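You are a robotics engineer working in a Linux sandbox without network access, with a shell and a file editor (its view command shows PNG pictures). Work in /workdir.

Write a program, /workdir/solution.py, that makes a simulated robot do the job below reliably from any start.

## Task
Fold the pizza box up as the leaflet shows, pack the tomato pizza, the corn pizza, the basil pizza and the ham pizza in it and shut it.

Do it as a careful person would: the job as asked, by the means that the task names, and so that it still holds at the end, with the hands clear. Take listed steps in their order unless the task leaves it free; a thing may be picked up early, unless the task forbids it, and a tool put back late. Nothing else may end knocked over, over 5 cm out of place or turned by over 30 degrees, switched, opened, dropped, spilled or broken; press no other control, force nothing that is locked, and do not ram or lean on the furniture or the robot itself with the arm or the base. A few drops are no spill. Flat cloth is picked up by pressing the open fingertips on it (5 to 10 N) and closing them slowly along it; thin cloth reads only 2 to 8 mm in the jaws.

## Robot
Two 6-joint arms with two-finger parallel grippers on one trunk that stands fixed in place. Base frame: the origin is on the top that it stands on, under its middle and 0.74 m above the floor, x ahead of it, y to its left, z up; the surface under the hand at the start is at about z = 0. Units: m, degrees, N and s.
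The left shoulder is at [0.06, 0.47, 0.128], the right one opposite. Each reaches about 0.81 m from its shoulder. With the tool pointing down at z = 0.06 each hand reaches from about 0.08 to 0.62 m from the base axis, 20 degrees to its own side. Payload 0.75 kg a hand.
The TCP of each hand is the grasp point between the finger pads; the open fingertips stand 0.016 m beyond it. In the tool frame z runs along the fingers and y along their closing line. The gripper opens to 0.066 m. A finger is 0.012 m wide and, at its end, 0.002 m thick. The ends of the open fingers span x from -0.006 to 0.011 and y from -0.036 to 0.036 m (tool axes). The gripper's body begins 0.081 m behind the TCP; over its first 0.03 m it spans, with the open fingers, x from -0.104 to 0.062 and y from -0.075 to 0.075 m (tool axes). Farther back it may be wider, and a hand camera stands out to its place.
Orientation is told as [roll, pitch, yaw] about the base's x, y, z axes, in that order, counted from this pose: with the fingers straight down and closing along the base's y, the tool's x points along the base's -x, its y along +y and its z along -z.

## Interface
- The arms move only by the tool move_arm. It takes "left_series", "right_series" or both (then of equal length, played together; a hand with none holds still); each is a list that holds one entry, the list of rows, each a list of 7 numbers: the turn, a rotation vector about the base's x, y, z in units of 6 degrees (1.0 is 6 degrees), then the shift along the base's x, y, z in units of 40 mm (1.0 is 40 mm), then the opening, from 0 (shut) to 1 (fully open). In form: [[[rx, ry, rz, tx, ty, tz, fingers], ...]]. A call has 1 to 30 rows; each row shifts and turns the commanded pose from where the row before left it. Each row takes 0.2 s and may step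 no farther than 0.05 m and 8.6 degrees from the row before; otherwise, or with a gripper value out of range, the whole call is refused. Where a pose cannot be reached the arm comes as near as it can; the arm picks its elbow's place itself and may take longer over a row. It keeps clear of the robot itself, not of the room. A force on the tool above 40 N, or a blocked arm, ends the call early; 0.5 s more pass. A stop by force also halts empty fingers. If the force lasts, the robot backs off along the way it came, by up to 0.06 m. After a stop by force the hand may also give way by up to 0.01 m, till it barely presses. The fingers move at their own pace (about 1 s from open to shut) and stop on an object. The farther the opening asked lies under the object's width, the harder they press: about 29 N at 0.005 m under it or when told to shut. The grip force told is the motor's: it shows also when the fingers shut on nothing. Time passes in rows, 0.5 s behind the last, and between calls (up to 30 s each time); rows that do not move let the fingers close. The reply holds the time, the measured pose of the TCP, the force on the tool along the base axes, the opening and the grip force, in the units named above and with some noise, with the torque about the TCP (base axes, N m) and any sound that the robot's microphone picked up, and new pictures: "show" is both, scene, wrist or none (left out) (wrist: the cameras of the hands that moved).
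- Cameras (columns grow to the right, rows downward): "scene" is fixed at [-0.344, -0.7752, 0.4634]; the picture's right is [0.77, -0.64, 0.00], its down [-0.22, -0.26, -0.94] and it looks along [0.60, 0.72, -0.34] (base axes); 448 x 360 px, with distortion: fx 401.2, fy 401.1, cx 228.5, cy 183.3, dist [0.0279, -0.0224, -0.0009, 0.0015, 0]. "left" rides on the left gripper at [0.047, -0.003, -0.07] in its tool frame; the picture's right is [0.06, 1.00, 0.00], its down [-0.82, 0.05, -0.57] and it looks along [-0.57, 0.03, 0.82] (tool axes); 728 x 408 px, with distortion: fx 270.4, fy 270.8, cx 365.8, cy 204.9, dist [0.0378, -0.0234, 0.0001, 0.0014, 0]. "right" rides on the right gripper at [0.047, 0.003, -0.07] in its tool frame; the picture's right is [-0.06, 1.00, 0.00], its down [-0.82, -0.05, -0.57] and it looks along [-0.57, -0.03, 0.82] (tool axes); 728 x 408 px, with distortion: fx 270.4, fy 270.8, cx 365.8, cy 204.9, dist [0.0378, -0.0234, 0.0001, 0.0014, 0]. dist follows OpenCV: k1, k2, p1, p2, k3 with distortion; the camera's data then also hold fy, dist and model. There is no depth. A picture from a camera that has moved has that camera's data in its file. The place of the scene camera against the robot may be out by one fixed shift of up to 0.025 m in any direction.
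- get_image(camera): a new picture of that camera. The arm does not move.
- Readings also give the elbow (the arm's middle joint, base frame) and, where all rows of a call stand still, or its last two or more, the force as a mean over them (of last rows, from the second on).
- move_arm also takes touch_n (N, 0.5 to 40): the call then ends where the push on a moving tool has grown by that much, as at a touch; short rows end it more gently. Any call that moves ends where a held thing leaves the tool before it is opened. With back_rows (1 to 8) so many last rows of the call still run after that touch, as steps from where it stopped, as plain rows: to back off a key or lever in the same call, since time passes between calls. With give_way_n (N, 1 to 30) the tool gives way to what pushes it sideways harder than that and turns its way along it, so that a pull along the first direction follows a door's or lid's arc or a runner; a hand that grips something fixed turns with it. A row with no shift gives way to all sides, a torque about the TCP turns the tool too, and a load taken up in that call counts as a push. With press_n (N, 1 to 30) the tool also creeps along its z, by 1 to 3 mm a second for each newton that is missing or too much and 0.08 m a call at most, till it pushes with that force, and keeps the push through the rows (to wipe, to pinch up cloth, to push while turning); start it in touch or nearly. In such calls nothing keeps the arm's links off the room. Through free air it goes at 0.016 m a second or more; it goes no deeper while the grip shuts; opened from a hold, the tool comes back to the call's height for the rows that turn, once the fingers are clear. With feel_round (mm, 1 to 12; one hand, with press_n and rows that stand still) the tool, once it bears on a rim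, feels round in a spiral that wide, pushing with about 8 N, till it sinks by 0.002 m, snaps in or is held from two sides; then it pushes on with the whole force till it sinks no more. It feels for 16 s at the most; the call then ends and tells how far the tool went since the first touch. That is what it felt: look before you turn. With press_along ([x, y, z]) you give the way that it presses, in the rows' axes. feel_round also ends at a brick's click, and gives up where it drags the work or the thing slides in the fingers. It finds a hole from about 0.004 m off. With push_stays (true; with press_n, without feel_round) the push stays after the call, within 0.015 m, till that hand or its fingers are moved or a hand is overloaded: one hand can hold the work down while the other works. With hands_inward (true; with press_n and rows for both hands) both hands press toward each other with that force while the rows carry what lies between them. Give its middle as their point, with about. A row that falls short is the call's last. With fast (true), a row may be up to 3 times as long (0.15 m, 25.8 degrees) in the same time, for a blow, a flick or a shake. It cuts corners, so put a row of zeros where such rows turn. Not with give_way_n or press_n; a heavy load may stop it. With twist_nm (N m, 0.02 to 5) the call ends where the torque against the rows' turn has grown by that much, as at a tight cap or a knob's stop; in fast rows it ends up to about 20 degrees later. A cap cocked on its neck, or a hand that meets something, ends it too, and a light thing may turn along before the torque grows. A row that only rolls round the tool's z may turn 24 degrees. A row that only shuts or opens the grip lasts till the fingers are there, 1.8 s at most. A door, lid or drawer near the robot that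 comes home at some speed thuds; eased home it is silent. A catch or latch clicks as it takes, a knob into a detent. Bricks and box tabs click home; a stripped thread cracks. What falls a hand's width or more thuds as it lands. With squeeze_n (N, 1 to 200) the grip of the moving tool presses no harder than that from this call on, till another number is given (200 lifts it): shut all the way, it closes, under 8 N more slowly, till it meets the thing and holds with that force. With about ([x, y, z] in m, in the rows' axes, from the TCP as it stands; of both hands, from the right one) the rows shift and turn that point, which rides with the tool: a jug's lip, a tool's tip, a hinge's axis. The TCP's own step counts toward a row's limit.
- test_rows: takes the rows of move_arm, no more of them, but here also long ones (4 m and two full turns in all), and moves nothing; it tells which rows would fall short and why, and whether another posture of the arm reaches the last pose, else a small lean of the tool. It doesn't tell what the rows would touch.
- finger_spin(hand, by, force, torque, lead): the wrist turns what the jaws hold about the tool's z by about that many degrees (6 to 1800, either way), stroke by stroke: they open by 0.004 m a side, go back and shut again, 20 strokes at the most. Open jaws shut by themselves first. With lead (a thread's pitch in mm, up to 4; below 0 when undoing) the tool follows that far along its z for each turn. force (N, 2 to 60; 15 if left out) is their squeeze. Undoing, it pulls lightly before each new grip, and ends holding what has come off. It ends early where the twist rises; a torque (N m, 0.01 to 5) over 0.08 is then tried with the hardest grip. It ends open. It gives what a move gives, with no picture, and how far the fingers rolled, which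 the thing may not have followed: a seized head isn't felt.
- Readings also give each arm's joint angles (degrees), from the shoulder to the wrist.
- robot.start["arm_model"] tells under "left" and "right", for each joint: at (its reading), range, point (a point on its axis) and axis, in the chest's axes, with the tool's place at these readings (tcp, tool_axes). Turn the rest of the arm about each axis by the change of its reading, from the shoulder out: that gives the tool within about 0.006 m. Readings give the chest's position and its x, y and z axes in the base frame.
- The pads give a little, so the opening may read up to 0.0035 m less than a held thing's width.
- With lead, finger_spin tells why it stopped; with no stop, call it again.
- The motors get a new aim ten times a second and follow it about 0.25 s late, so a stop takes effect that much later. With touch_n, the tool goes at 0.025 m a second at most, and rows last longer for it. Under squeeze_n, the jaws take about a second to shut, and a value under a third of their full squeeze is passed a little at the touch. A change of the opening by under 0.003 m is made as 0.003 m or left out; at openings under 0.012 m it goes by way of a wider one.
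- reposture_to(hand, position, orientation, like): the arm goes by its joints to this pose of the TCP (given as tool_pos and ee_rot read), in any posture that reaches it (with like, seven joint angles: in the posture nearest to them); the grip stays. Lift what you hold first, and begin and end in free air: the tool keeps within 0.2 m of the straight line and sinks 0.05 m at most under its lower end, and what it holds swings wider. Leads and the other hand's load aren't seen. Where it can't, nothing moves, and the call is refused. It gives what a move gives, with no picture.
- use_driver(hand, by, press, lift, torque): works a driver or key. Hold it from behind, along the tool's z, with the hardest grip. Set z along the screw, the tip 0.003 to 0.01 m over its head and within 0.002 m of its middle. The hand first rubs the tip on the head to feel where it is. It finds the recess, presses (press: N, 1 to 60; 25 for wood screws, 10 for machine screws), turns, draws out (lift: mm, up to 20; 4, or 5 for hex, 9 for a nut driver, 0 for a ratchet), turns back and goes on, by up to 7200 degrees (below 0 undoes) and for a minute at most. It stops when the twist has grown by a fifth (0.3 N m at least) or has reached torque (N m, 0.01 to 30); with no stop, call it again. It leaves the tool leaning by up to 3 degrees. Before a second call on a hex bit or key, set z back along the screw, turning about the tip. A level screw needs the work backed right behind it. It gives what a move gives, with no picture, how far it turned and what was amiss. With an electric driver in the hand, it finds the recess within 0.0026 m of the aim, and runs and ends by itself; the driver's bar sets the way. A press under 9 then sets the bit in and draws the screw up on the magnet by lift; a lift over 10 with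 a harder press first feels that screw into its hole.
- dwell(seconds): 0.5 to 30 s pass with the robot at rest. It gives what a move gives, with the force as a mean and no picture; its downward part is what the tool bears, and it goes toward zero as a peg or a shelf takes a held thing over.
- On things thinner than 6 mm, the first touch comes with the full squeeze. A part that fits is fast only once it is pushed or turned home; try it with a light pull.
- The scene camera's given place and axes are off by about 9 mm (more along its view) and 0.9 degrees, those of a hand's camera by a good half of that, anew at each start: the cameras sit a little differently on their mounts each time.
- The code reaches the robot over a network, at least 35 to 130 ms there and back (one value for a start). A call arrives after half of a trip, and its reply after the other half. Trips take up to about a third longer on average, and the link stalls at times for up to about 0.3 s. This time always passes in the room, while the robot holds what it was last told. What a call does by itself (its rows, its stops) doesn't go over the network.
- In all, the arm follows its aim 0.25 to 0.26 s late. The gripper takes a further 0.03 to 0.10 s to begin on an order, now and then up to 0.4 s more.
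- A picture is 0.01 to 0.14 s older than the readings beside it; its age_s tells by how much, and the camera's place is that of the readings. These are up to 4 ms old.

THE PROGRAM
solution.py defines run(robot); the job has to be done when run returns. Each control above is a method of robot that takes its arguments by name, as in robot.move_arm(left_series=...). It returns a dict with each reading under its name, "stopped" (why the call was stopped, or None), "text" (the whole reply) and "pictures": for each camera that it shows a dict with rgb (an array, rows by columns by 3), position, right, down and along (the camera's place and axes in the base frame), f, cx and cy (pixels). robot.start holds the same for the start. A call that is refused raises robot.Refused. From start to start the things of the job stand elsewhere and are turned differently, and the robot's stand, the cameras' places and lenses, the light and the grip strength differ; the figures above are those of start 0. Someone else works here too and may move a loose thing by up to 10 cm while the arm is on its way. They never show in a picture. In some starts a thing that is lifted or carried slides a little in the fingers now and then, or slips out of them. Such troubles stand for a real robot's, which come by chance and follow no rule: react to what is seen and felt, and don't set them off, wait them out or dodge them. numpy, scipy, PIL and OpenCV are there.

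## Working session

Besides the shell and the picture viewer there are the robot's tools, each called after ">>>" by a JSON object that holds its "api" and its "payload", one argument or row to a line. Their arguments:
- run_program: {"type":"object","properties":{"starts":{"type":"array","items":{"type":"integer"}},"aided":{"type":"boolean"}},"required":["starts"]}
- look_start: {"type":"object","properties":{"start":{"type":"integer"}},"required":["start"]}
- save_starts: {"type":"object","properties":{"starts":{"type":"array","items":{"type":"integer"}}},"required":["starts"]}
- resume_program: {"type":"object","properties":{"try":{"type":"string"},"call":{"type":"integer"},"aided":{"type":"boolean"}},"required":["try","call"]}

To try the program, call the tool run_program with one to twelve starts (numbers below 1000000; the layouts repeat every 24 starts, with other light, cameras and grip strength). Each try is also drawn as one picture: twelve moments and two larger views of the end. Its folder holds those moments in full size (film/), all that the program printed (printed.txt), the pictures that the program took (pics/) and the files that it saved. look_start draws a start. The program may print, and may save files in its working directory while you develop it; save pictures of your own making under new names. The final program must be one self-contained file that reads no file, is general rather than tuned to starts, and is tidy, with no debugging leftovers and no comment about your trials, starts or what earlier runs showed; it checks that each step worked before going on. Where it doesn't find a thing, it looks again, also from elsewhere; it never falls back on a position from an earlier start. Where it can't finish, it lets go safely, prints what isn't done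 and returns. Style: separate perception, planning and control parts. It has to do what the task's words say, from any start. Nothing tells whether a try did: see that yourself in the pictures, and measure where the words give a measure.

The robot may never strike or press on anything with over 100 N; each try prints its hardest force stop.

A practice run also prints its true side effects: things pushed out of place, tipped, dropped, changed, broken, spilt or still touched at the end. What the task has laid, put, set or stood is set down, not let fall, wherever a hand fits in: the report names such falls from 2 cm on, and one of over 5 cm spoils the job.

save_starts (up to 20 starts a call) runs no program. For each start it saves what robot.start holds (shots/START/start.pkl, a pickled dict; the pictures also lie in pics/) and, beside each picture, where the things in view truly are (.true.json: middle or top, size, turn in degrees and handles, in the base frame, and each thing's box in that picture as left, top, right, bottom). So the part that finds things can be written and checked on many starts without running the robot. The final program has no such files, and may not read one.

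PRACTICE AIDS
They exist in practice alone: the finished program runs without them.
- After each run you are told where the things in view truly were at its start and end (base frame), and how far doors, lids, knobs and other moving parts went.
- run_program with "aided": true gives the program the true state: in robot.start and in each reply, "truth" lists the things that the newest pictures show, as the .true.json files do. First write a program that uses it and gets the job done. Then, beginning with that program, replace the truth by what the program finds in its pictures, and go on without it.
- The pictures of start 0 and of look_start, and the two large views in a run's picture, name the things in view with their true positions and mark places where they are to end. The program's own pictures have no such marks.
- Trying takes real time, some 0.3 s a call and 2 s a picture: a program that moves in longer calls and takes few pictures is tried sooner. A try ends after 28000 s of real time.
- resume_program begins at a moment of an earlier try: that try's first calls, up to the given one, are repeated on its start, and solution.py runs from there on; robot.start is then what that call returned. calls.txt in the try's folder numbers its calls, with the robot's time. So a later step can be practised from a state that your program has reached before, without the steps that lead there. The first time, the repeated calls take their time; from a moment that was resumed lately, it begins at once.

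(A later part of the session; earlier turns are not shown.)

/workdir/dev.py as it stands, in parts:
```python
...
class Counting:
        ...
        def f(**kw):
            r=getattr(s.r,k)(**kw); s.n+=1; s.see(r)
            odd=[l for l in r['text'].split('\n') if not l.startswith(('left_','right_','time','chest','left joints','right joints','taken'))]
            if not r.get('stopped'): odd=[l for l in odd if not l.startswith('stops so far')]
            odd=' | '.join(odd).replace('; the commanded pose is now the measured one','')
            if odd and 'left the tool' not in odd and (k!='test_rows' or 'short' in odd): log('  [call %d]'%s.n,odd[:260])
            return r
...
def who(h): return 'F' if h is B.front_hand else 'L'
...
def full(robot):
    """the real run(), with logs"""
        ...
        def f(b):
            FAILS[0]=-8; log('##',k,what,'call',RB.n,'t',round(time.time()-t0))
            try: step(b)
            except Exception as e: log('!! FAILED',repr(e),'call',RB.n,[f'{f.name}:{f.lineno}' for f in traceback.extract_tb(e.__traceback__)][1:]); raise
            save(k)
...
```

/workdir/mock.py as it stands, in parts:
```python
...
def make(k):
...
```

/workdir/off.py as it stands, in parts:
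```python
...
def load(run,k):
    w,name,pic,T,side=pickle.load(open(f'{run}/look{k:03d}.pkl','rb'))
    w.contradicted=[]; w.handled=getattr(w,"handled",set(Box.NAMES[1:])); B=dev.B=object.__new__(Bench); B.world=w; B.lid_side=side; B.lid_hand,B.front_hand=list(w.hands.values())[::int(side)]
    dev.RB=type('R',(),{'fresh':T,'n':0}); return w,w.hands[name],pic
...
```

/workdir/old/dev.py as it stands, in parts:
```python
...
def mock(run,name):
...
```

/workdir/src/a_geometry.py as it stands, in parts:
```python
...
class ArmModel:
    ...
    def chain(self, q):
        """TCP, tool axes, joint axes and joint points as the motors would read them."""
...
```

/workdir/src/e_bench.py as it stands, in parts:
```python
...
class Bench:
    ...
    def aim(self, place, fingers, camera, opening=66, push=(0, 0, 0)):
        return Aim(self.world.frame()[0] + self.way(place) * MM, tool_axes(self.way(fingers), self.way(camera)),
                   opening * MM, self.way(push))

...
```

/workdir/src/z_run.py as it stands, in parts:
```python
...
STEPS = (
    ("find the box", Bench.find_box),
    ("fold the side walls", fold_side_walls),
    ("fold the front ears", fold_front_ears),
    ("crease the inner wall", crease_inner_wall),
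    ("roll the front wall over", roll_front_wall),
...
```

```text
truly, at the start (base frame, m): pizza box middle [0.255, -0.041, 0.002], turned -172.0 degrees; tomato pizza middle [0.202, 0.202, 0.021], turned 92.0 degrees; pizza box inside top [0.255, -0.042, 0.003], turned -172.0 degrees; corn pizza middle [0.204, 0.296, 0.021], turned 175.0 degrees; basil pizza middle [0.1, 0.298, 0.021], turned -89.0 degrees; ham pizza middle [0.098, 0.204, 0.021], turned -4.0 degrees; pizza box left side middle [0.365, -0.025, 0.002], turned to -0.0 degrees (shut 90.0, open 0.0); pizza box front wall middle [0.238, 0.075, 0.002], turned to -0.0 degrees (shut 90.0, open 0.0); pizza box left front ear middle [0.348, 0.091, 0.002], turned to -0.0 degrees (shut 90.0, open 0.0); pizza box wall top middle [0.234, 0.103, 0.002], turned to -0.0 degrees (shut 90.0, open 0.0); pizza box inner wall middle [0.23, 0.131, 0.002], turned to -0.0 degrees (shut 90.0, open 0.0); pizza box right side middle [0.144, -0.057, 0.002], turned to 0.0 degrees (shut 90.0, open 0.0); pizza box back wall middle [0.271, -0.156, 0.002], turned to -0.0 degrees (shut 90.0, open 0.0); pizza box left back ear middle [0.381, -0.14, 0.002], turned to 0.0 degrees (shut 90.0, open 0.0); pizza box right front ear middle [0.128, 0.06, 0.002], turned to -0.0 degrees (shut 90.0, open 0.0); pizza box right back ear middle [0.161, -0.172, 0.002], turned to 0.0 degrees (shut 90.0, open 0.0)
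truly, at the end (base frame, m): pizza box middle [0.203, -0.015, 0.002], turned 179.0 degrees; tomato pizza middle [0.174, -0.059, 0.012], turned 89.0 degrees; pizza box inside top [0.203, -0.017, 0.003], turned 179.0 degrees; corn pizza middle [0.24, -0.045, 0.012], turned 89.0 degrees; basil pizza middle [0.228, 0.023, 0.012], turned -91.0 degrees; ham pizza middle [0.163, 0.013, 0.012], turned 89.0 degrees; wooden serving board middle [0.151, 0.25, 0.006], turned 89.0 degrees; pizza box back wall middle [0.202, -0.108, 0.027], turned to 87.7 degrees (shut 90.0, open 0.0); pizza box wall top middle [0.204, 0.073, 0.051], turned to 91.8 degrees (shut 90.0, open 0.0); pizza box front wall middle [0.204, 0.077, 0.027], turned to 89.4 degrees (shut 90.0, open 0.0); pizza box inner wall middle [0.204, 0.07, 0.027], turned to 87.4 degrees (shut 90.0, open 0.0); pizza box lid flap middle [0.204, 0.065, 0.024], turned to 85.3 degrees (shut 90.0, open 0.0); pizza box lid middle [0.203, -0.022, 0.048], turned to 94.4 degrees (shut 90.0, open 0.0); pizza box left lid wing middle [0.285, -0.02, 0.029], turned to 89.2 degrees (shut 90.0, open 0.0); pizza box left side middle [0.29, -0.016, 0.027], turned to 89.6 degrees (shut 90.0, open 0.0); pizza box right side middle [0.116, -0.014, 0.027], turned to 89.6 degrees (shut 90.0, open 0.0)
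truly, parts that move: pizza box left side turns from 90 (shut) to 0 (open) degrees: -0 at the start, -0 to 149.7 on the way, 89.6 at the end; pizza box front wall turns from 90 (shut) to 0 (open) degrees: -0 at the start, -0.2 to 90.7 on the way, 89.4 at the end; pizza box left front ear turns from 90 (shut) to 0 (open) degrees: -0 at the start, -33.3 to 152 on the way, 89.6 at the end; pizza box wall top turns from 90 (shut) to 0 (open) degrees: -0 at the start, -0.4 to 95 on the way, 91.8 at the end; pizza box inner wall turns from 90 (shut) to 0 (open) degrees: -0 at the start, -0.1 to 139.9 on the way, 87.4 at the end; pizza box right side turns from 90 (shut) to 0 (open) degrees: 0 at the start, 0 to 157.5 on the way, 89.6 at the end; pizza box back wall turns from 90 (shut) to 0 (open) degrees: -0 at the start, -0.9 to 90.5 on the way, 87.7 at the end; pizza box left back ear turns from 90 (shut) to 0 (open) degrees: 0 at the start, -33.8 to 153.3 on the way, 89.4 at the end
The box is folded, holds the four pizzas and is shut.

start 142: the program ran to its end; ended at 1666 s after 731 calls; force stops 2, the hardest at 40 N; side effects: none; picture: runs/105_start142/film.png
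truly, at the start (base frame, m): pizza box middle [0.197, -0.107, 0.002], turned 177.0 degrees; tomato pizza middle [0.225, 0.19, 0.021], turned 96.0 degrees; pizza box inside top [0.197, -0.109, 0.003], turned 177.0 degrees; corn pizza middle [0.22, 0.284, 0.021], turned 179.0 degrees; basil pizza middle [0.116, 0.279, 0.021], turned -85.0 degrees; ham pizza middle [0.121, 0.185, 0.021], turned 0.0 degrees; pizza box left front ear middle [0.314, 0.004, 0.002], turned to -0.0 degrees (shut 90.0, open 0.0); pizza box wall top middle [0.204, 0.038, 0.002], turned to -0.0 degrees (shut 90.0, open 0.0); pizza box front wall middle [0.203, 0.009, 0.002], turned to -0.0 degrees (shut 90.0, open 0.0); pizza box inner wall middle [0.205, 0.065, 0.002], turned to 0.0 degrees (shut 90.0, open 0.0); pizza box left side middle [0.309, -0.113, 0.002], turned to 0.0 degrees (shut 90.0, open 0.0); pizza box right front ear middle [0.091, 0.015, 0.002], turned to -0.0 degrees (shut 90.0, open 0.0); pizza box right side middle [0.085, -0.102, 0.002], turned to 0.0 degrees (shut 90.0, open 0.0); wooden serving board middle [0.17, 0.235, 0.006], turned 93.0 degrees; pizza box left back ear middle [0.303, -0.229, 0.002], turned to 0.0 degrees (shut 90.0, open 0.0); pizza box back wall middle [0.191, -0.224, 0.002], turned to -0.0 degrees (shut 90.0, open 0.0)
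truly, at the end (base frame, m): pizza box middle [0.189, -0.02, 0.002], turned 179.0 degrees; tomato pizza middle [0.161, -0.058, 0.012], turned 90.0 degrees; corn pizza middle [0.226, -0.047, 0.012], turned 90.0 degrees; basil pizza middle [0.217, 0.021, 0.012], turned -91.0 degrees; ham pizza middle [0.148, 0.009, 0.012], turned 89.0 degrees; wooden serving board middle [0.17, 0.235, 0.006], turned 93.0 degrees; pizza box left back ear middle [0.246, -0.109, 0.027], turned to 89.4 degrees (shut 90.0, open 0.0); pizza box back wall middle [0.187, -0.113, 0.027], turned to 87.5 degrees (shut 90.0, open 0.0); pizza box right back ear middle [0.129, -0.108, 0.027], turned to 89.4 degrees (shut 90.0, open 0.0); pizza box wall top middle [0.19, 0.068, 0.052], turned to 90.4 degrees (shut 90.0, open 0.0); pizza box front wall middle [0.19, 0.072, 0.027], turned to 89.4 degrees (shut 90.0, open 0.0); pizza box inner wall middle [0.19, 0.065, 0.027], turned to 88.8 degrees (shut 90.0, open 0.0); pizza box lid flap middle [0.19, 0.06, 0.031], turned to 87.0 degrees (shut 90.0, open 0.0); pizza box lid middle [0.188, -0.027, 0.051], turned to 92.7 degrees (shut 90.0, open 0.0); pizza box left side middle [0.275, -0.021, 0.027], turned to 89.5 degrees (shut 90.0, open 0.0); pizza box right side middle [0.102, -0.019, 0.027], turned to 89.5 degrees (shut 90.0, open 0.0)
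truly, parts that move: pizza box left front ear turns from 90 (shut) to 0 (open) degrees: -0 at the start, -68.9 to 153.2 on the way, 89.6 at the end; pizza box wall top turns from 90 (shut) to 0 (open) degrees: -0 at the start, -0.7 to 94.2 on the way, 90.4 at the end; pizza box front wall turns from 90 (shut) to 0 (open) degrees: -0 at the start, -0.3 to 91.3 on the way, 89.4 at the end; pizza box inner wall turns from 90 (shut) to 0 (open) degrees: 0 at the start, -0.1 to 141.8 on the way, 88.8 at the end; pizza box left side turns from 90 (shut) to 0 (open) degrees: 0 at the start, 0 to 157.9 on the way, 89.5 at the end; pizza box right front ear turns from 90 (shut) to 0 (open) degrees: -0 at the start, -72.6 to 152.6 on the way, 89.6 at the end; pizza box right side turns from 90 (shut) to 0 (open) degrees: 0 at the start, 0 to 158.8 on the way, 89.5 at the end; pizza box left back ear turns from 90 (shut) to 0 (open) degrees: 0 at the start, -68.8 to 152.9 on the way, 89.4 at the end
The box is folded, holds the four pizzas and is shut.

start 143: the program ran to its end; ended at 874 s after 392 calls; force stops 3, the hardest at 42 N; side effects: none; picture: runs/105_start143/film.png
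truly, at the start (base frame, m): pizza box middle [0.16, -0.071, 0.002], turned -179.0 degrees; tomato pizza middle [0.192, 0.24, 0.021], turned 123.0 degrees; pizza box inside top [0.16, -0.072, 0.003], turned -179.0 degrees; corn pizza middle [0.145, 0.322, 0.021], turned -154.0 degrees; basil pizza middle [0.055, 0.269, 0.021], turned -58.0 degrees; ham pizza middle [0.102, 0.188, 0.021], turned 27.0 degrees; pizza box left lid wing middle [0.264, -0.301, 0.002], turned to 0.0 degrees (shut 90.0, open 0.0); pizza box lid flap middle [0.164, -0.406, 0.002], turned to 0.0 degrees (shut 90.0, open 0.0); wooden serving board middle [0.124, 0.255, 0.006], turned 120.0 degrees; pizza box lid middle [0.163, -0.299, 0.002], turned to 0.0 degrees (shut 90.0, open 0.0); pizza box left back ear middle [0.273, -0.186, 0.002], turned to 0.0 degrees (shut 90.0, open 0.0); pizza box inner wall middle [0.159, 0.103, 0.002], turned to 0.0 degrees (shut 90.0, open 0.0); pizza box left front ear middle [0.271, 0.048, 0.002], turned to -0.0 degrees (shut 90.0, open 0.0); pizza box wall top middle [0.159, 0.075, 0.002], turned to -0.0 degrees (shut 90.0, open 0.0); pizza box back wall middle [0.162, -0.187, 0.002], turned to -0.0 degrees (shut 90.0, open 0.0); pizza box right lid wing middle [0.061, -0.303, 0.002], turned to 0.0 degrees (shut 90.0, open 0.0)
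truly, at the end (base frame, m): pizza box middle [0.194, -0.022, 0.002], turned -179.0 degrees; tomato pizza middle [0.192, 0.24, 0.021], turned 123.0 degrees; pizza box inside top [0.194, -0.023, 0.003], turned -179.0 degrees; corn pizza middle [0.145, 0.322, 0.021], turned -154.0 degrees; basil pizza middle [0.055, 0.27, 0.021], turned -58.0 degrees; ham pizza middle [0.102, 0.188, 0.021], turned 27.0 degrees; pizza box lid flap middle [0.197, -0.357, 0.002], turned to 0.0 degrees (shut 90.0, open 0.0); pizza box lid middle [0.196, -0.25, 0.002], turned to 0.0 degrees (shut 90.0, open 0.0); pizza box left lid wing middle [0.298, -0.252, 0.002], turned to 0.0 degrees (shut 90.0, open 0.0); wooden serving board middle [0.124, 0.255, 0.006], turned 120.0 degrees; pizza box right lid wing middle [0.095, -0.254, 0.002], turned to 0.1 degrees (shut 90.0, open 0.0); pizza box left back ear middle [0.29, -0.135, 0.026], turned to -18.2 degrees (shut 90.0, open 0.0); pizza box back wall middle [0.195, -0.138, 0.002], turned to -0.0 degrees (shut 90.0, open 0.0); pizza box right back ear middle [0.091, -0.133, 0.026], turned to -38.0 degrees (shut 90.0, open 0.0); pizza box wall top middle [0.193, 0.067, 0.051], turned to 92.4 degrees (shut 90.0, open 0.0); pizza box front wall middle [0.193, 0.07, 0.027], turned to 89.4 degrees (shut 90.0, open 0.0)
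truly, parts that move: pizza box left lid wing turns from 90 (shut) to 0 (open) degrees: 0 at the start, 0 to 0 on the way, 0 at the end; pizza box lid flap turns from 90 (shut) to 0 (open) degrees: 0 at the start, 0 to 0 on the way, 0 at the end; pizza box lid turns from 90 (shut) to 0 (open) degrees: 0 at the start, -0.2 to 0 on the way, 0 at the end; pizza box left back ear turns from 90 (shut) to 0 (open) degrees: 0 at the start, -41.9 to 0.1 on the way, -18.2 at the end; pizza box inner wall turns from 90 (shut) to 0 (open) degrees: 0 at the start, -0.1 to 143.6 on the way, 86.8 at the end; pizza box left front ear turns from 90 (shut) to 0 (open) degrees: -0 at the start, -41.4 to 152.4 on the way, 89.6 at the end; pizza box wall top turns from 90 (shut) to 0 (open) degrees: -0 at the start, -0.6 to 93.9 on the way, 92.4 at the end; pizza box back wall turns from 90 (shut) to 0 (open) degrees: -0 at the start, -0.8 to 0.9 on the way, -0 at the end
Stopped, because stopped in row 14 (left hand): the force on the tool passed its limit at 40 N (the readings are from after the stop); the commanded pose is now the measured one. Not done: fold the back ears, crease the lid's flap and wings, raise the back wall, pack the pizzas, shut the lid.
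```

```bash
cd /workdir && ls runs/105_start136 runs/105_start136/film | head -40; tail -75 runs/105_start136/calls.txt | cut -c1-200
```

```text
runs/105_start136:
calls.txt
film
film.png
pics
printed.txt
solution.py

runs/105_start136/film:
00_0s.png
01_38s.png
02_73s.png
03_116s.png
04_152s.png
05_219s.png
06_280s.png
07_396s.png
08_496s.png
09_686s.png
10_810s.png
11_911s.png
326 783.0 s move_arm
327 785.8 s move_arm
328 787.4 s move_arm
329 789.0 s move_arm
330 790.3 s move_arm
331 791.3 s move_arm
332 792.9 s move_arm
333 794.2 s move_arm
334 795.2 s move_arm
335 796.8 s move_arm
336 798.2 s move_arm
337 799.1 s move_arm
338 800.7 s move_arm
339 802.1 s move_arm
340 803.1 s move_arm
341 804.6 s move_arm
342 806.0 s move_arm
343 807.0 s move_arm
344 808.5 s move_arm
345 809.9 s move_arm
346 810.9 s move_arm
347 812.1 s move_arm
348 818.7 s dwell
349 822.3 s move_arm
350 827.7 s move_arm
351 832.3 s move_arm
352 832.4 s get_image
353 834.1 s move_arm
354 834.1 s get_image
355 837.8 s move_arm
356 840.0 s move_arm
357 840.0 s get_image
358 842.6 s move_arm
359 845.1 s move_arm
360 848.5 s move_arm
361 851.0 s move_arm
362 853.0 s move_arm
363 853.1 s get_image
364 856.8 s move_arm
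365 858.1 s move_arm
366 859.5 s move_arm
367 860.5 s move_arm
368 861.5 s move_arm
369 862.6 s move_arm
370 863.4 s reposture_to
371 865.6 s move_arm
372 866.6 s move_arm
373 867.4 s reposture_to
374 870.2 s move_arm
375 873.5 s move_arm
376 873.6 s get_image
377 877.3 s move_arm
378 878.7 s move_arm
379 880.0 s move_arm
380 881.0 s move_arm
381 882.0 s move_arm
382 883.1 s move_arm
383 883.9 s reposture_to
384 886.1 s move_arm
385 887.1 s move_arm
386 887.9 s reposture_to
387 890.7 s move_arm
388 894.0 s move_arm
389 894.1 s get_image
390 897.8 s move_arm
391 899.2 s move_arm
392 900.5 s move_arm
393 901.5 s move_arm
394 902.5 s move_arm
395 903.6 s move_arm
396 904.5 s reposture_to
397 906.7 s move_arm
398 907.6 s move_arm
399 908.5 s reposture_to
400 911.2 s move_arm
```

View /workdir/runs/105_start136/film.png

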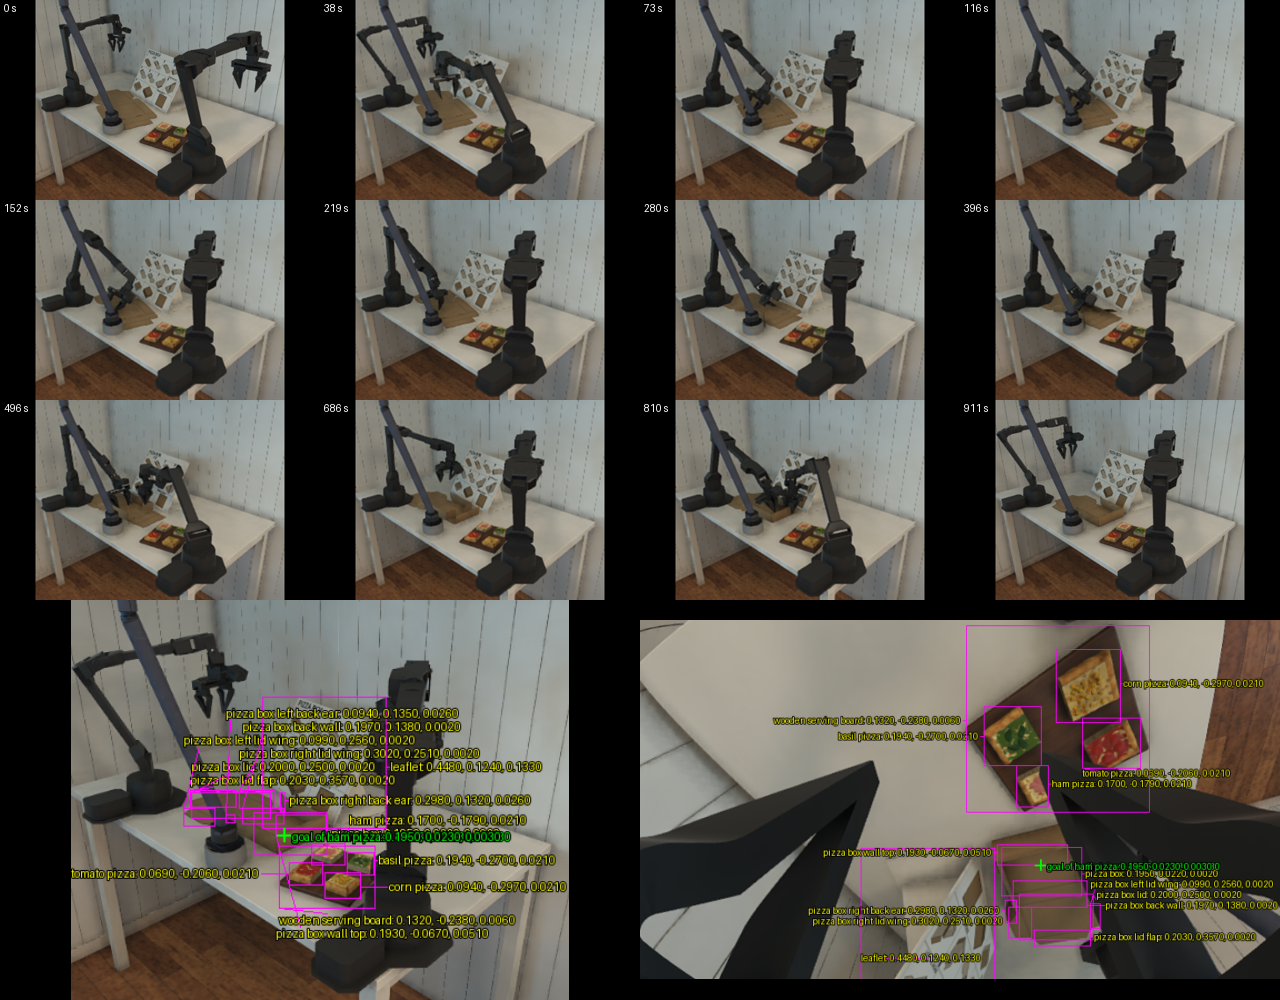

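```bash
cd /workdir && cat mock.py; echo ------; cat margins.py; python3 - <<'EOF'
import pickle,glob
s=pickle.load(open(sorted(glob.glob('shots/*/start.pkl'))[0],'rb'))
print(s['arm_model']['left'])
EOF
```

```text
"""kinematic mock: runs the planner with perfect looks; reports joint ranges"""
import sys; sys.path.insert(0,'/workdir')
import dev,pickle,json,glob,numpy as np
from dev import *
def truth(k):
    T={}
    for f in glob.glob(f'/workdir/shots/{k%24}/**/*.true.json',recursive=True):
        d=json.load(open(f)); d=d if isinstance(d,list) else d.get('things',d)
        for t in d: T[t['name']]=t
    return T
class R:
    class Refused(Exception): pass
def make(k):
    r=R(); r.start=pickle.load(open(f'/workdir/shots/{k}/start.pkl','rb')); b=Bench(r); A=b.arms; b.qs=[]; b.calls=0; b.rows=0; b.pics=0; dev.B=b; dev.log=lambda *a:0
    def move(ways,step=.03,degrees=6.5,**o):
        b.calls+=1
        for h,aims in ways.items():
            for a in spaced(h.aim,aims,step,degrees):
                try: h.commit(h.rows([a])[1])
                except Unfinished: print('UNREACHED',who(h),b.local(a.position),np.degrees(h.aim_q)); raise
                h.q=h.aim_q; h.opening=max(a.opening,.002); b.rows+=1; b.qs.append((who(h),b.step,np.degrees(h.q),a))
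    def restart(h,q): h.q=h.aim_q=q; h.aim=Aim(*h.pose(),h.aim.opening); h.commanded=h.model.chain(q)[:2]; h.was_halted=False
    def look(h,wary=False): b.pics+=1; return True
    A.allows=lambda h,*a:all(h.model.posture(x.position,x.axes) is not None for x in a); b.world.rate=lambda *a:1; A.clicks=2; A.move=move; A.restart=restart; A.dwell=lambda s:0; b.look=look; b.world.touched=lambda *a:0
    t=truth(k)['pizza box']
    def rough():
        for h in A.hands.values():
            s=np.sign(h.model.shoulder[1]); restart(h,h.model.posture(np.array([.2,.26*s,.2]),from_rpy([0,20,-70*s])))
        return [*t['centre'][:2],(np.radians(t['yaw']+90)+np.pi)%(2*np.pi)-np.pi]
    T=truth(k); P={}
    for n in SLOTS:
        t_=T.get(n+' pizza') or dict(centre=[.15,-.25*np.sign(np.cos(np.radians(t['yaw']))),0],yaw=0); P[n]=Pizza(np.array([*t_['centre'][:2],.029]),t_['yaw'])
    def fp(view,name,*a):
        if b.last.get(name): P[name]=b.last[name]
        return P[name]
    b.last={}; dev.find_pizza=fp; A.picture=lambda n:0; b.world.view=lambda *a:0; Packer.holds=lambda s:True
    if not hasattr(Packer,'put0'):
        Packer.put0=Packer.put
        def put(s,name,g,fb): s.put0(name,g,fb); s.bench.last[name]=s.seen[name]
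        Packer.put=put
    b.rough_place=rough; b.find_camera=lambda h: b.travel(h,h.within_reach(b.overview(h,110,130)))
    return b
if __name__=='__main__':
    for k in map(int,sys.argv[1:]) if sys.argv[1:] else range(24):
        b=make(k)
        try:
            for b.step,(what,step) in enumerate(STEPS): step(b)
        except Unfinished as e: print(k,'FAIL',what,e,[f.name for f in traceback.extract_tb(e.__traceback__)][1:])
        if sys.argv[1:]:
            for w in 'LF':
                for s in range(len(STEPS)):
                    q=np.array([q for h,st,q,_ in b.qs if h==w and st==s])
                    if len(q): print(w,s,q.min(0).round(),q.max(0).round())
            print(k,'calls',b.calls,'rows',b.rows,'pics',b.pics)
------
import sys; sys.path.insert(0,'/workdir')
import mock,dev,pickle; from dev import *
out=[]
for k in (0,1):
    b=mock.make(k); b.where=[]; mv=b.arms.move
    def move(ways,**o):
        n=len(b.qs); mv(ways,**o); fr=[f.name for f in traceback.extract_stack() if '/src/' in f.filename and f.name not in('go','move','track')]; b.where+=['/'.join(dict.fromkeys(fr[1:]))]*(len(b.qs)-n)
    b.arms.move=move
    for b.step,(what,step) in enumerate(STEPS): step(b)
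    last={}
    for (w,st,q,a),wh in zip(b.qs,b.where):
        h=b.lid_hand if w=='L' else b.front_hand; l=last.get(w)
        if st==0 or (l is not None and np.abs(q-l).max()<7): continue
        p,m,_,pts=h.model.chain(np.radians(q)); body=p-.11*m[:,2]
        for name,c,r in (('mast',np.zeros(3),.2),('sh',h.model.shoulder,.27)):
            d=(c-body)*[1,1,0]
            if np.linalg.norm(d)<r: out.append((k,h.name,st,wh,name,np.radians(q),unit(d),b.local(a.position).round())); last[w]=q
pickle.dump(out,open('/workdir/tmp/margins.pkl','wb')); print(len(out))
{'at': [0.14, -3.03, 0.0, 84.34, -0.13, 99.86, -0.35], 'range': [[-175.0, 175.0], [-104.0, 70.0], [0.0, 0.0], [2.0, 178.0], [-175.0, 175.0], [-105.0, 126.0], [-175.0, 175.0]], 'point': [[0.06, 0.47, -0.048], [0.06, 0.47, 0.0], [0.06, 0.47, 0.0], [0.1036, 0.4699, 0.3028], [0.3013, 0.4694, 0.333], [0.4001, 0.4692, 0.3481], [0.398, 0.4694, 0.2434]], 'axis': [[0.0, 0.0, -1.0], [0.0024, 1.0, 0.0], [0.0, 0.0, 0.0], [0.0024, 1.0, 0.0], [-0.9885, 0.0024, -0.1512], [0.0021, 1.0, 0.0023], [0.0203, -0.0024, 0.9998]], 'slides': [False, False, False, False, False, False, False], 'tcp': [0.3962, 0.4696, 0.1484], 'tool_axes': [[-0.9998, 0.0074, 0.0195], [0.0075, 1.0, 0.0022], [-0.0195, 0.0024, -0.9998]]}
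```

```bash
cd /workdir && cat > gaps.py <<'EOF'
"""least distance between the two arms along the mocked job"""
import sys; sys.path.insert(0,'/workdir')
import mock,dev; from dev import *
from scipy.spatial.distance import cdist
g=lambda a,b,n:np.linspace(a,b,n)
BODY=np.array([[x,y,z] for x in g(-.104,.062,9) for y in g(-.075,.075,9) for z in (-.081,-.111)])
def cloud(h,opening):
    p,m,_,pts=h.model.chain(h.q)
    fing=np.array([[0,s*(opening/2+.003+.03*(.016-z)/.1),z] for s in(1,-1) for z in g(.016,-.081,8)])
    P=[(p+BODY@m.T,0),(p+fing@m.T,.008),(np.linspace(p-.12*m[:,2],pts[4],8),.04),(np.linspace(pts[4],pts[2],12),.04),(np.linspace(pts[2],pts[1],8),.04)]
    return np.vstack([a for a,_ in P]),np.concatenate([np.full(len(a),r) for a,r in P])
res={}
for k in map(int,sys.argv[1:]):
    b=mock.make(k); A=b.arms
    for h in A.hands.values():
        def mk(h,c=h.commit):
            def commit(st):
                c(st); h.q=h.aim_q
                (P,r),(Q,s)=[cloud(x,x.aim.opening) for x in A.hands.values()]
                d=(cdist(P,Q)-r[:,None]-s).min()
                if d<.04:
                    wh='/'.join(dict.fromkeys(f.name for f in traceback.extract_stack() if '/src/' in f.filename and f.name not in('go','move','track')))
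                    res.setdefault((b.step,wh,who(h)),{}).setdefault(k,[]).append(d)
            return commit
        h.commit=mk(h)
    for b.step,(what,step) in enumerate(STEPS): step(b)
for key,v in sorted(res.items(),key=lambda kv:kv[0][0]): print(key,{k:round(min(d)*1000) for k,d in v.items()})
EOF
python3 gaps.py 0 1 16
```

```text
(2, 'fold_front_ears/fold_ears/turn_ear', 'F') {0: 3, 1: 3, 16: 3}
(2, 'fold_front_ears/fold_ears/inspect/look_from/travel', 'F') {0: 31, 1: 31, 16: 31}
(2, 'fold_front_ears/fold_ears/turn_ear/travel', 'F') {0: 37, 1: 37, 16: 37}
(4, 'roll_front_wall/roll_over', 'F') {0: 19, 1: 19, 16: 19}
(4, 'roll_front_wall/seat_tabs/unhold', 'L') {0: 25, 1: 25, 16: 25}
(4, 'roll_front_wall/seat_tabs/travel', 'L') {0: -8, 1: -8, 16: -8}
(4, 'roll_front_wall/seat_tabs', 'L') {0: 7, 1: 7, 16: 7}
(4, 'roll_front_wall/seat_tabs', 'F') {0: 14, 1: 14, 16: 14}
(4, 'roll_front_wall/leave', 'L') {0: 6, 1: 6, 16: 6}
(4, 'roll_front_wall/leave', 'F') {0: 24, 1: 24, 16: 24}
(4, 'roll_front_wall/stands/judge/travel', 'F') {0: 1, 1: 1, 16: 1}
(4, 'roll_front_wall/stands/see/inspect/look_from/travel', 'F') {0: 5, 1: 5, 16: 5}
(4, 'roll_front_wall/stands/park/travel', 'F') {0: 5, 1: 5, 16: 5}
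(5, 'fold_back_ears/fold_ears/inspect/look_from/travel', 'F') {0: 3, 1: 3, 16: 3}
(5, 'fold_back_ears/fold_ears/hold/travel', 'F') {0: -4, 1: -4, 16: -4}
(5, 'fold_back_ears/fold_ears/hold', 'F') {0: 32, 1: 32, 16: 32}
(5, 'fold_back_ears/fold_ears/inspect/look_from/travel', 'L') {0: 30, 1: 30, 16: 30}
(5, 'fold_back_ears/fold_ears/turn_ear/travel', 'L') {0: 17, 1: 17, 16: 17}
(5, 'fold_back_ears/fold_ears/turn_ear', 'L') {0: 2, 1: 2, 16: 2}
(5, 'fold_back_ears/fold_ears/park/travel', 'L') {0: 34, 1: 34, 16: 34}
(7, 'raise_back_wall/inspect/look_from/travel', 'F') {0: 3, 1: 3, 16: 3}
(7, 'raise_back_wall/hold/travel', 'F') {0: -4, 1: -4, 16: -4}
(7, 'raise_back_wall/hold', 'F') {0: 32, 1: 32, 16: 32}
(7, 'raise_back_wall/push_up', 'L') {0: 40, 1: 40, 16: 40}
(7, 'raise_back_wall/let_back', 'L') {0: 40, 1: 40, 16: 40}
```

```bash
cd /workdir && for s in 120 121 122 123 125 127 130 136 138 140 142 143; do echo -n "$s: "; grep reposture runs/105_start$s/calls.txt | awk '{printf "%s(%d) ", $1,$2}'; echo -n " | dwell: "; grep dwell runs/105_start$s/calls.txt | awk '{printf "%s ", $1}'; echo; done; ls runs/105_start140/pics | wc -l; ls runs/105_start140/pics | head -5
```

```text
120: 1(1) 3(4) 41(69) 196(454) 352(835) 355(840) 365(857) 368(861) 378(878) 381(882)  | dwell: 52 64 78 95 112 134 146 160 179 202 210 225 239 253 274 330 
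121: 1(1) 3(3) 86(199) 173(407) 205(473) 340(821) 371(875) 486(1188) 548(1349) 554(1357)  | dwell: 39 50 64 82 102 124 136 150 169 188 212 221 239 253 272 287 307 367 395 404 422 439 453 464 482 499 513 525 544 568 577 734 737 
122: 1(1) 3(3) 302(733) 333(787) 353(824) 356(829)  | dwell: 39 53 71 88 110 122 136 153 171 192 201 219 233 249 270 329 369 378 396 410 426 439 450 467 482 495 507 521 537 562 571 754 757 
123: 1(2) 3(3) 287(678) 316(729) 336(765) 339(769) 477(1153) 518(1246)  | dwell: 39 53 70 87 108 122 139 157 179 188 206 220 235 255 312 353 362 380 392 406 420 432 444 459 474 488 504 532 541 685 688 
125: 1(2) 3(4) 343(825) 346(829) 356(846) 359(851) 443(1099) 484(1211) 525(1313)  | dwell: 37 51 69 87 109 121 134 153 170 191 200 217 231 245 265 321 372 381 399 416 430 440 453 467 481 495 511 539 548 698 701 
127: 1(1) 3(3) 106(232) 179(407) 293(695) 321(745) 341(780) 344(784) 354(801) 357(805) 367(822) 370(826)  | dwell: 39 51 65 83 115 129 145 162 186 194 212 226 242 262 317 
130: 1(1) 3(3) 211(511) 257(620) 296(698) 327(752) 411(982) 457(1096) 468(1113) 509(1206)  | dwell: 40 54 71 87 110 124 140 158 180 189 208 224 241 264 323 351 360 378 394 408 422 438 454 481 496 523 532 669 672 
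136: 1(1) 3(4) 90(204) 205(472) 370(863) 373(867) 383(883) 386(887) 396(904) 399(908)  | dwell: 41 53 66 86 106 128 140 154 171 188 212 221 239 257 275 295 348 
138: 1(2) 3(4) 317(773) 348(827) 368(862) 371(866) 381(883) 384(887) 394(904) 397(908)  | dwell: 39 49 63 80 97 119 131 145 165 181 197 206 224 236 250 265 285 344 
140: 1(2) 3(4)  | dwell: 43 57 74 92 114 126 140 157 174 195 204 222 236 251 271 327 390 453 522 594 662 691 699 717 729 743 759 773 785 802 817 829 843 858 890 899 1053 1056 
142: 1(1) 3(4) 310(759) 338(809) 358(844) 361(849) 460(1124) 504(1237) 545(1335) 552(1345) 555(1350)  | dwell: 41 53 67 84 102 124 133 144 161 179 201 210 225 239 255 276 334 375 384 402 416 430 444 457 473 488 501 515 532 570 579 722 725 
143: 1(1) 3(3) 88(194) 200(459) 362(826) 365(831) 375(846) 378(851) 388(866) 391(871)  | dwell: 39 51 65 84 104 126 137 151 165 183 206 215 233 247 263 284 340 
250
000_left.json
000_left.png
000_right.json
000_right.png
000_scene.json
```

```bash
cd /workdir && grep -n "get_image" runs/105_start140/calls.txt | awk -F'[: ]' '$2>265 && $2<690 {printf "%s ", $2}'; echo; ls runs/105_start140/pics/*.png | xargs -n1 basename | tr '\n' ' '; cat mont.py
```

```text
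266 275 331 333 336 340 394 396 399 403 457 459 462 468 472 532 534 536 538 541 545 598 600 603 609 613 666 668 671 677 679 681 683 687 
000_left.png 000_right.png 000_scene.png 002_left.png 004_right.png 008_right.png 010_right.png 013_right.png 015_right.png 017_right.png 020_right.png 023_right.png 028_left.png 030_left.png 033_left.png 035_left.png 038_left.png 042_right.png 058_right.png 076_right.png 098_right.png 1000_left.png 1008_right.png 1024_left.png 1029_left.png 1039_right.png 1054_left.png 1059_left.png 1069_right.png 1083_left.png 1086_right.png 1088_left.png 1091_left.png 1093_left.png 1095_left.png 1097_left.png 1111_left.png 1124_right.png 1126_right.png 118_right.png 121_right.png 128_right.png 130_right.png 144_right.png 158_right.png 174_right.png 193_right.png 212_right.png 214_right.png 221_right.png 223_right.png 227_left.png 236_left.png 246_left.png 252_right.png 265_right.png 280_right.png 296_right.png 298_right.png 305_right.png 309_left.png 319_left.png 377_left.png 379_left.png 382_right.png 387_left.png 443_left.png 445_left.png 448_right.png 452_left.png 508_left.png 510_left.png 513_right.png 519_right.png 524_left.png 585_left.png 587_left.png 589_left.png 591_left.png 595_right.png 599_left.png 653_left.png 655_left.png 658_right.png 664_right.png 669_left.png 723_left.png 725_left.png 728_right.png 734_right.png 736_left.png 738_left.png 740_left.png 744_right.png 753_right.png 761_right.png 766_right.png 779_right.png 791_right.png 806_right.png 808_right.png 822_right.png 824_right.png 837_right.png 849_right.png 867_right.png 882_right.png 884_right.png 894_right.png 909_right.png 924_right.png 926_right.png 932_right.png 934_left.png 936_left.png 938_left.png 940_left.png 942_left.png 946_right.png 958_right.png 966_right.png 970_left.png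 973_left.png 983_right.png 995_left.png import sys,glob,cv2,numpy as np
run=sorted(glob.glob('/workdir/runs/%s*/'%(sys.argv[1] if sys.argv[1]!='-' else '')))[-1]
fs=sorted(glob.glob(run+'s[0-9]*.jpg'))
if len(sys.argv)>2 and sys.argv[2]!='-': fs=[run+'s%03d.jpg'%k for p in sys.argv[2].split(',') for k in range(int(p.split('-')[0]),int(p.split('-')[-1])+1)]
n=int(sys.argv[3]) if len(sys.argv)>3 else 3; W=1456//n; H=W*408//728
ims=[]
for f in fs[:36]:
    a=cv2.imread(f); k=min(W/a.shape[1],H/a.shape[0]); a=cv2.resize(a,None,fx=k,fy=k,interpolation=cv2.INTER_AREA); b=np.zeros((H,W,3),np.uint8); b[:a.shape[0],:a.shape[1]]=a[:H,:W]; ims.append(b)
while len(ims)%n: ims.append(ims[0]*0)
if ims: cv2.imwrite('/workdir/tmp/a.png',np.vstack([np.hstack(ims[i:i+n]) for i in range(0,len(ims),n)]))
print(run)
if len(sys.argv)<5: print(open(run+'log.txt').read()[-9000:])
```

```bash
cd /workdir && cat > pm.py <<'EOF'
import sys,glob,cv2,numpy as np
run='/workdir/runs/%s/pics/'%sys.argv[1]; n=int(sys.argv[3]); W=1456//n; H=W*408//728; ims=[]
for k in sys.argv[2].split(','):
    a=cv2.imread(glob.glob(run+'%03d_*.png'%int(k))[0])[::-1,::-1]; a=cv2.resize(a,(W,H),interpolation=cv2.INTER_AREA); cv2.putText(a,k,(5,20),0,.6,(0,255,255),2); ims.append(a)
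while len(ims)%n: ims.append(ims[0]*0)
cv2.imwrite('/workdir/tmp/a.png',np.vstack([np.hstack(ims[i:i+n]) for i in range(0,len(ims),n)]))
EOF
python3 pm.py 105_start140 319,377,379,443,445,508,585,653,723 3
```

```text
(no output)
```

View /workdir/tmp/a.png

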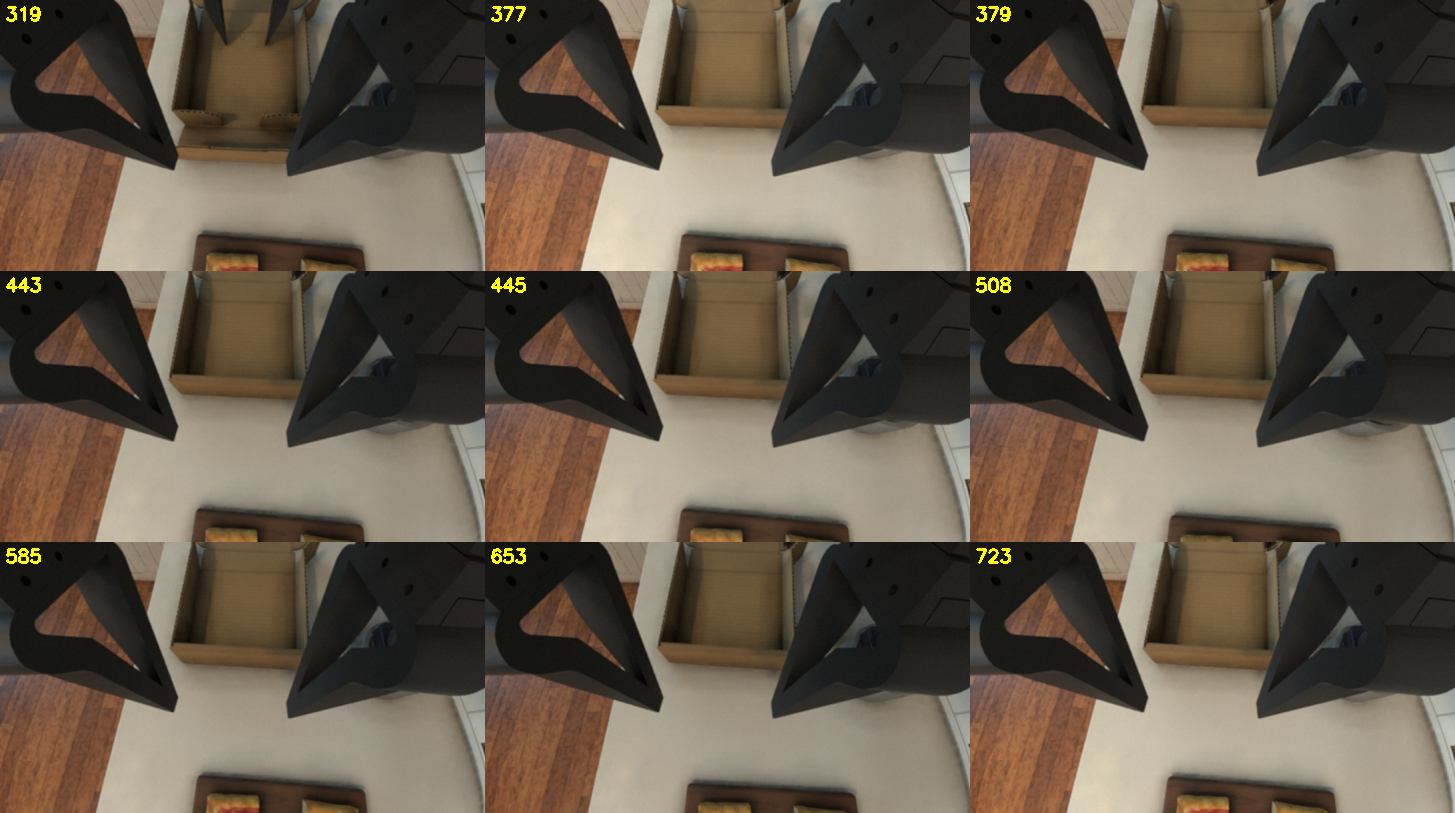

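>>> {"api": "save_starts", "payload": {
  "starts": [140]
}}

```text
shots/140: start.pkl, pics/000_scene.true.json, pics/000_right.true.json, pics/000_left.true.json
```

```bash
cd /workdir && cat runs/105_start140/pics/377_left.json; echo; cat tmp/choose.py; cat tmp/marks.py
```

```text
{"position": [0.1938, 0.1007, 0.2454], "right": [0.9952, 0.0003, 0.0986], "down": [-0.0311, -0.9481, 0.3166], "along": [0.0936, -0.3181, -0.9434], "f": 270.4, "cx": 365.8, "cy": 204.9, "fy": 270.8, "dist": [0.0378, -0.0234, 0.0001, 0.0014, 0], "model": "radial", "age_s": 0.035}
import sys; sys.path.insert(0,'/workdir')
import off; from off import *
World.observe=dev._observe
G={'held':{"front wall":(89,2),"wall top":(90,2),"inner wall":(89,2)},'sprung':{"front wall":(47,4),"wall top":(12,5.5),"inner wall":(75,5)}}
for a in sys.argv[1:]:
    r,k=a.split(':'); run=f'/workdir/runs/{r}'; out=[]
    for n,g in G.items():
        w,h,pic=load(run,int(k)); w.merit=0; T=tangles()
        for m,b in g.items(): w.expect(m,*b)
        ok=w.observe(h,pic); out.append(f"{n} {ok} {w.merit} "+' '.join(f"{round(w.angle(m))}" for m in g))
    print(a,[T.get(m) for m in g],out)
import sys; sys.path.insert(0,'/workdir')
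import off; from off import *
ims=[]; _b=dev.belied; _f=World.bears_out; _s=dev._sp
def sp(view,place,angles,radius,degrees,*a):
    r=_s(view,place,angles,radius,degrees,*a); print(f' search{radius*1000:.0f}:{r[1]:.0f}',end=''); return r
dev.search_place=sp
for spec in sys.argv[1:]:
    r,k=spec.split(':'); w,h,pic=load(f'/workdir/runs/{r}',int(k)); V={}; print(spec,end='')
    def bel(view,poses,panel,px,nrm):
        r=_b(view,poses,panel,px,nrm); V['n']=len(r); V['bad']=[p for i,p in enumerate(px) if len(_b(view,poses,panel[i:i+1],px[i:i+1],nrm[i:i+1]))]; return r
    dev.belied=bel
    def bo(w,view,ang):
        V['n']=-1; V['bad']=[]; r=_f(w,view,ang); print(f" [{r} bad {V['n']}]",end=''); V.setdefault('first',(view,ang,w.frame(),V['bad'])); return r
    World.bears_out=bo; print(' ->',dev._observe(w,h,pic),' '.join(f"{short(n)}={round(w.angle(n))}/{t}" for n,t in tangles().items() if n in Box.NAMES and abs(t-w.angle(n))>4)); World.bears_out=_f
    v,ang,fr,bad=V['first']; px=box_edges(v,fr,ang)[2]
    a=np.ascontiguousarray(pic['rgb'][...,::-1]).copy(); a[v.marks>0]=a[v.marks>0]*.8+[0,30,50]; a[v.marks<0]=a[v.marks<0]*.8+[50,20,0]
    for p in px: cv2.circle(a,tuple(np.round(p).astype(int)),1,(0,255,0),-1)
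    for p in bad: cv2.circle(a,tuple(np.round(p).astype(int)),2,(0,0,255),-1)
    a=a[::-1,::-1].copy(); cv2.putText(a,spec,(5,20),0,.6,(0,255,255),2); ims.append(a)
while len(ims)%2: ims.append(ims[0]*0)
cv2.imwrite('/workdir/tmp/a.png',np.vstack([np.hstack(ims[i:i+2]) for i in range(0,len(ims),2)]))
```

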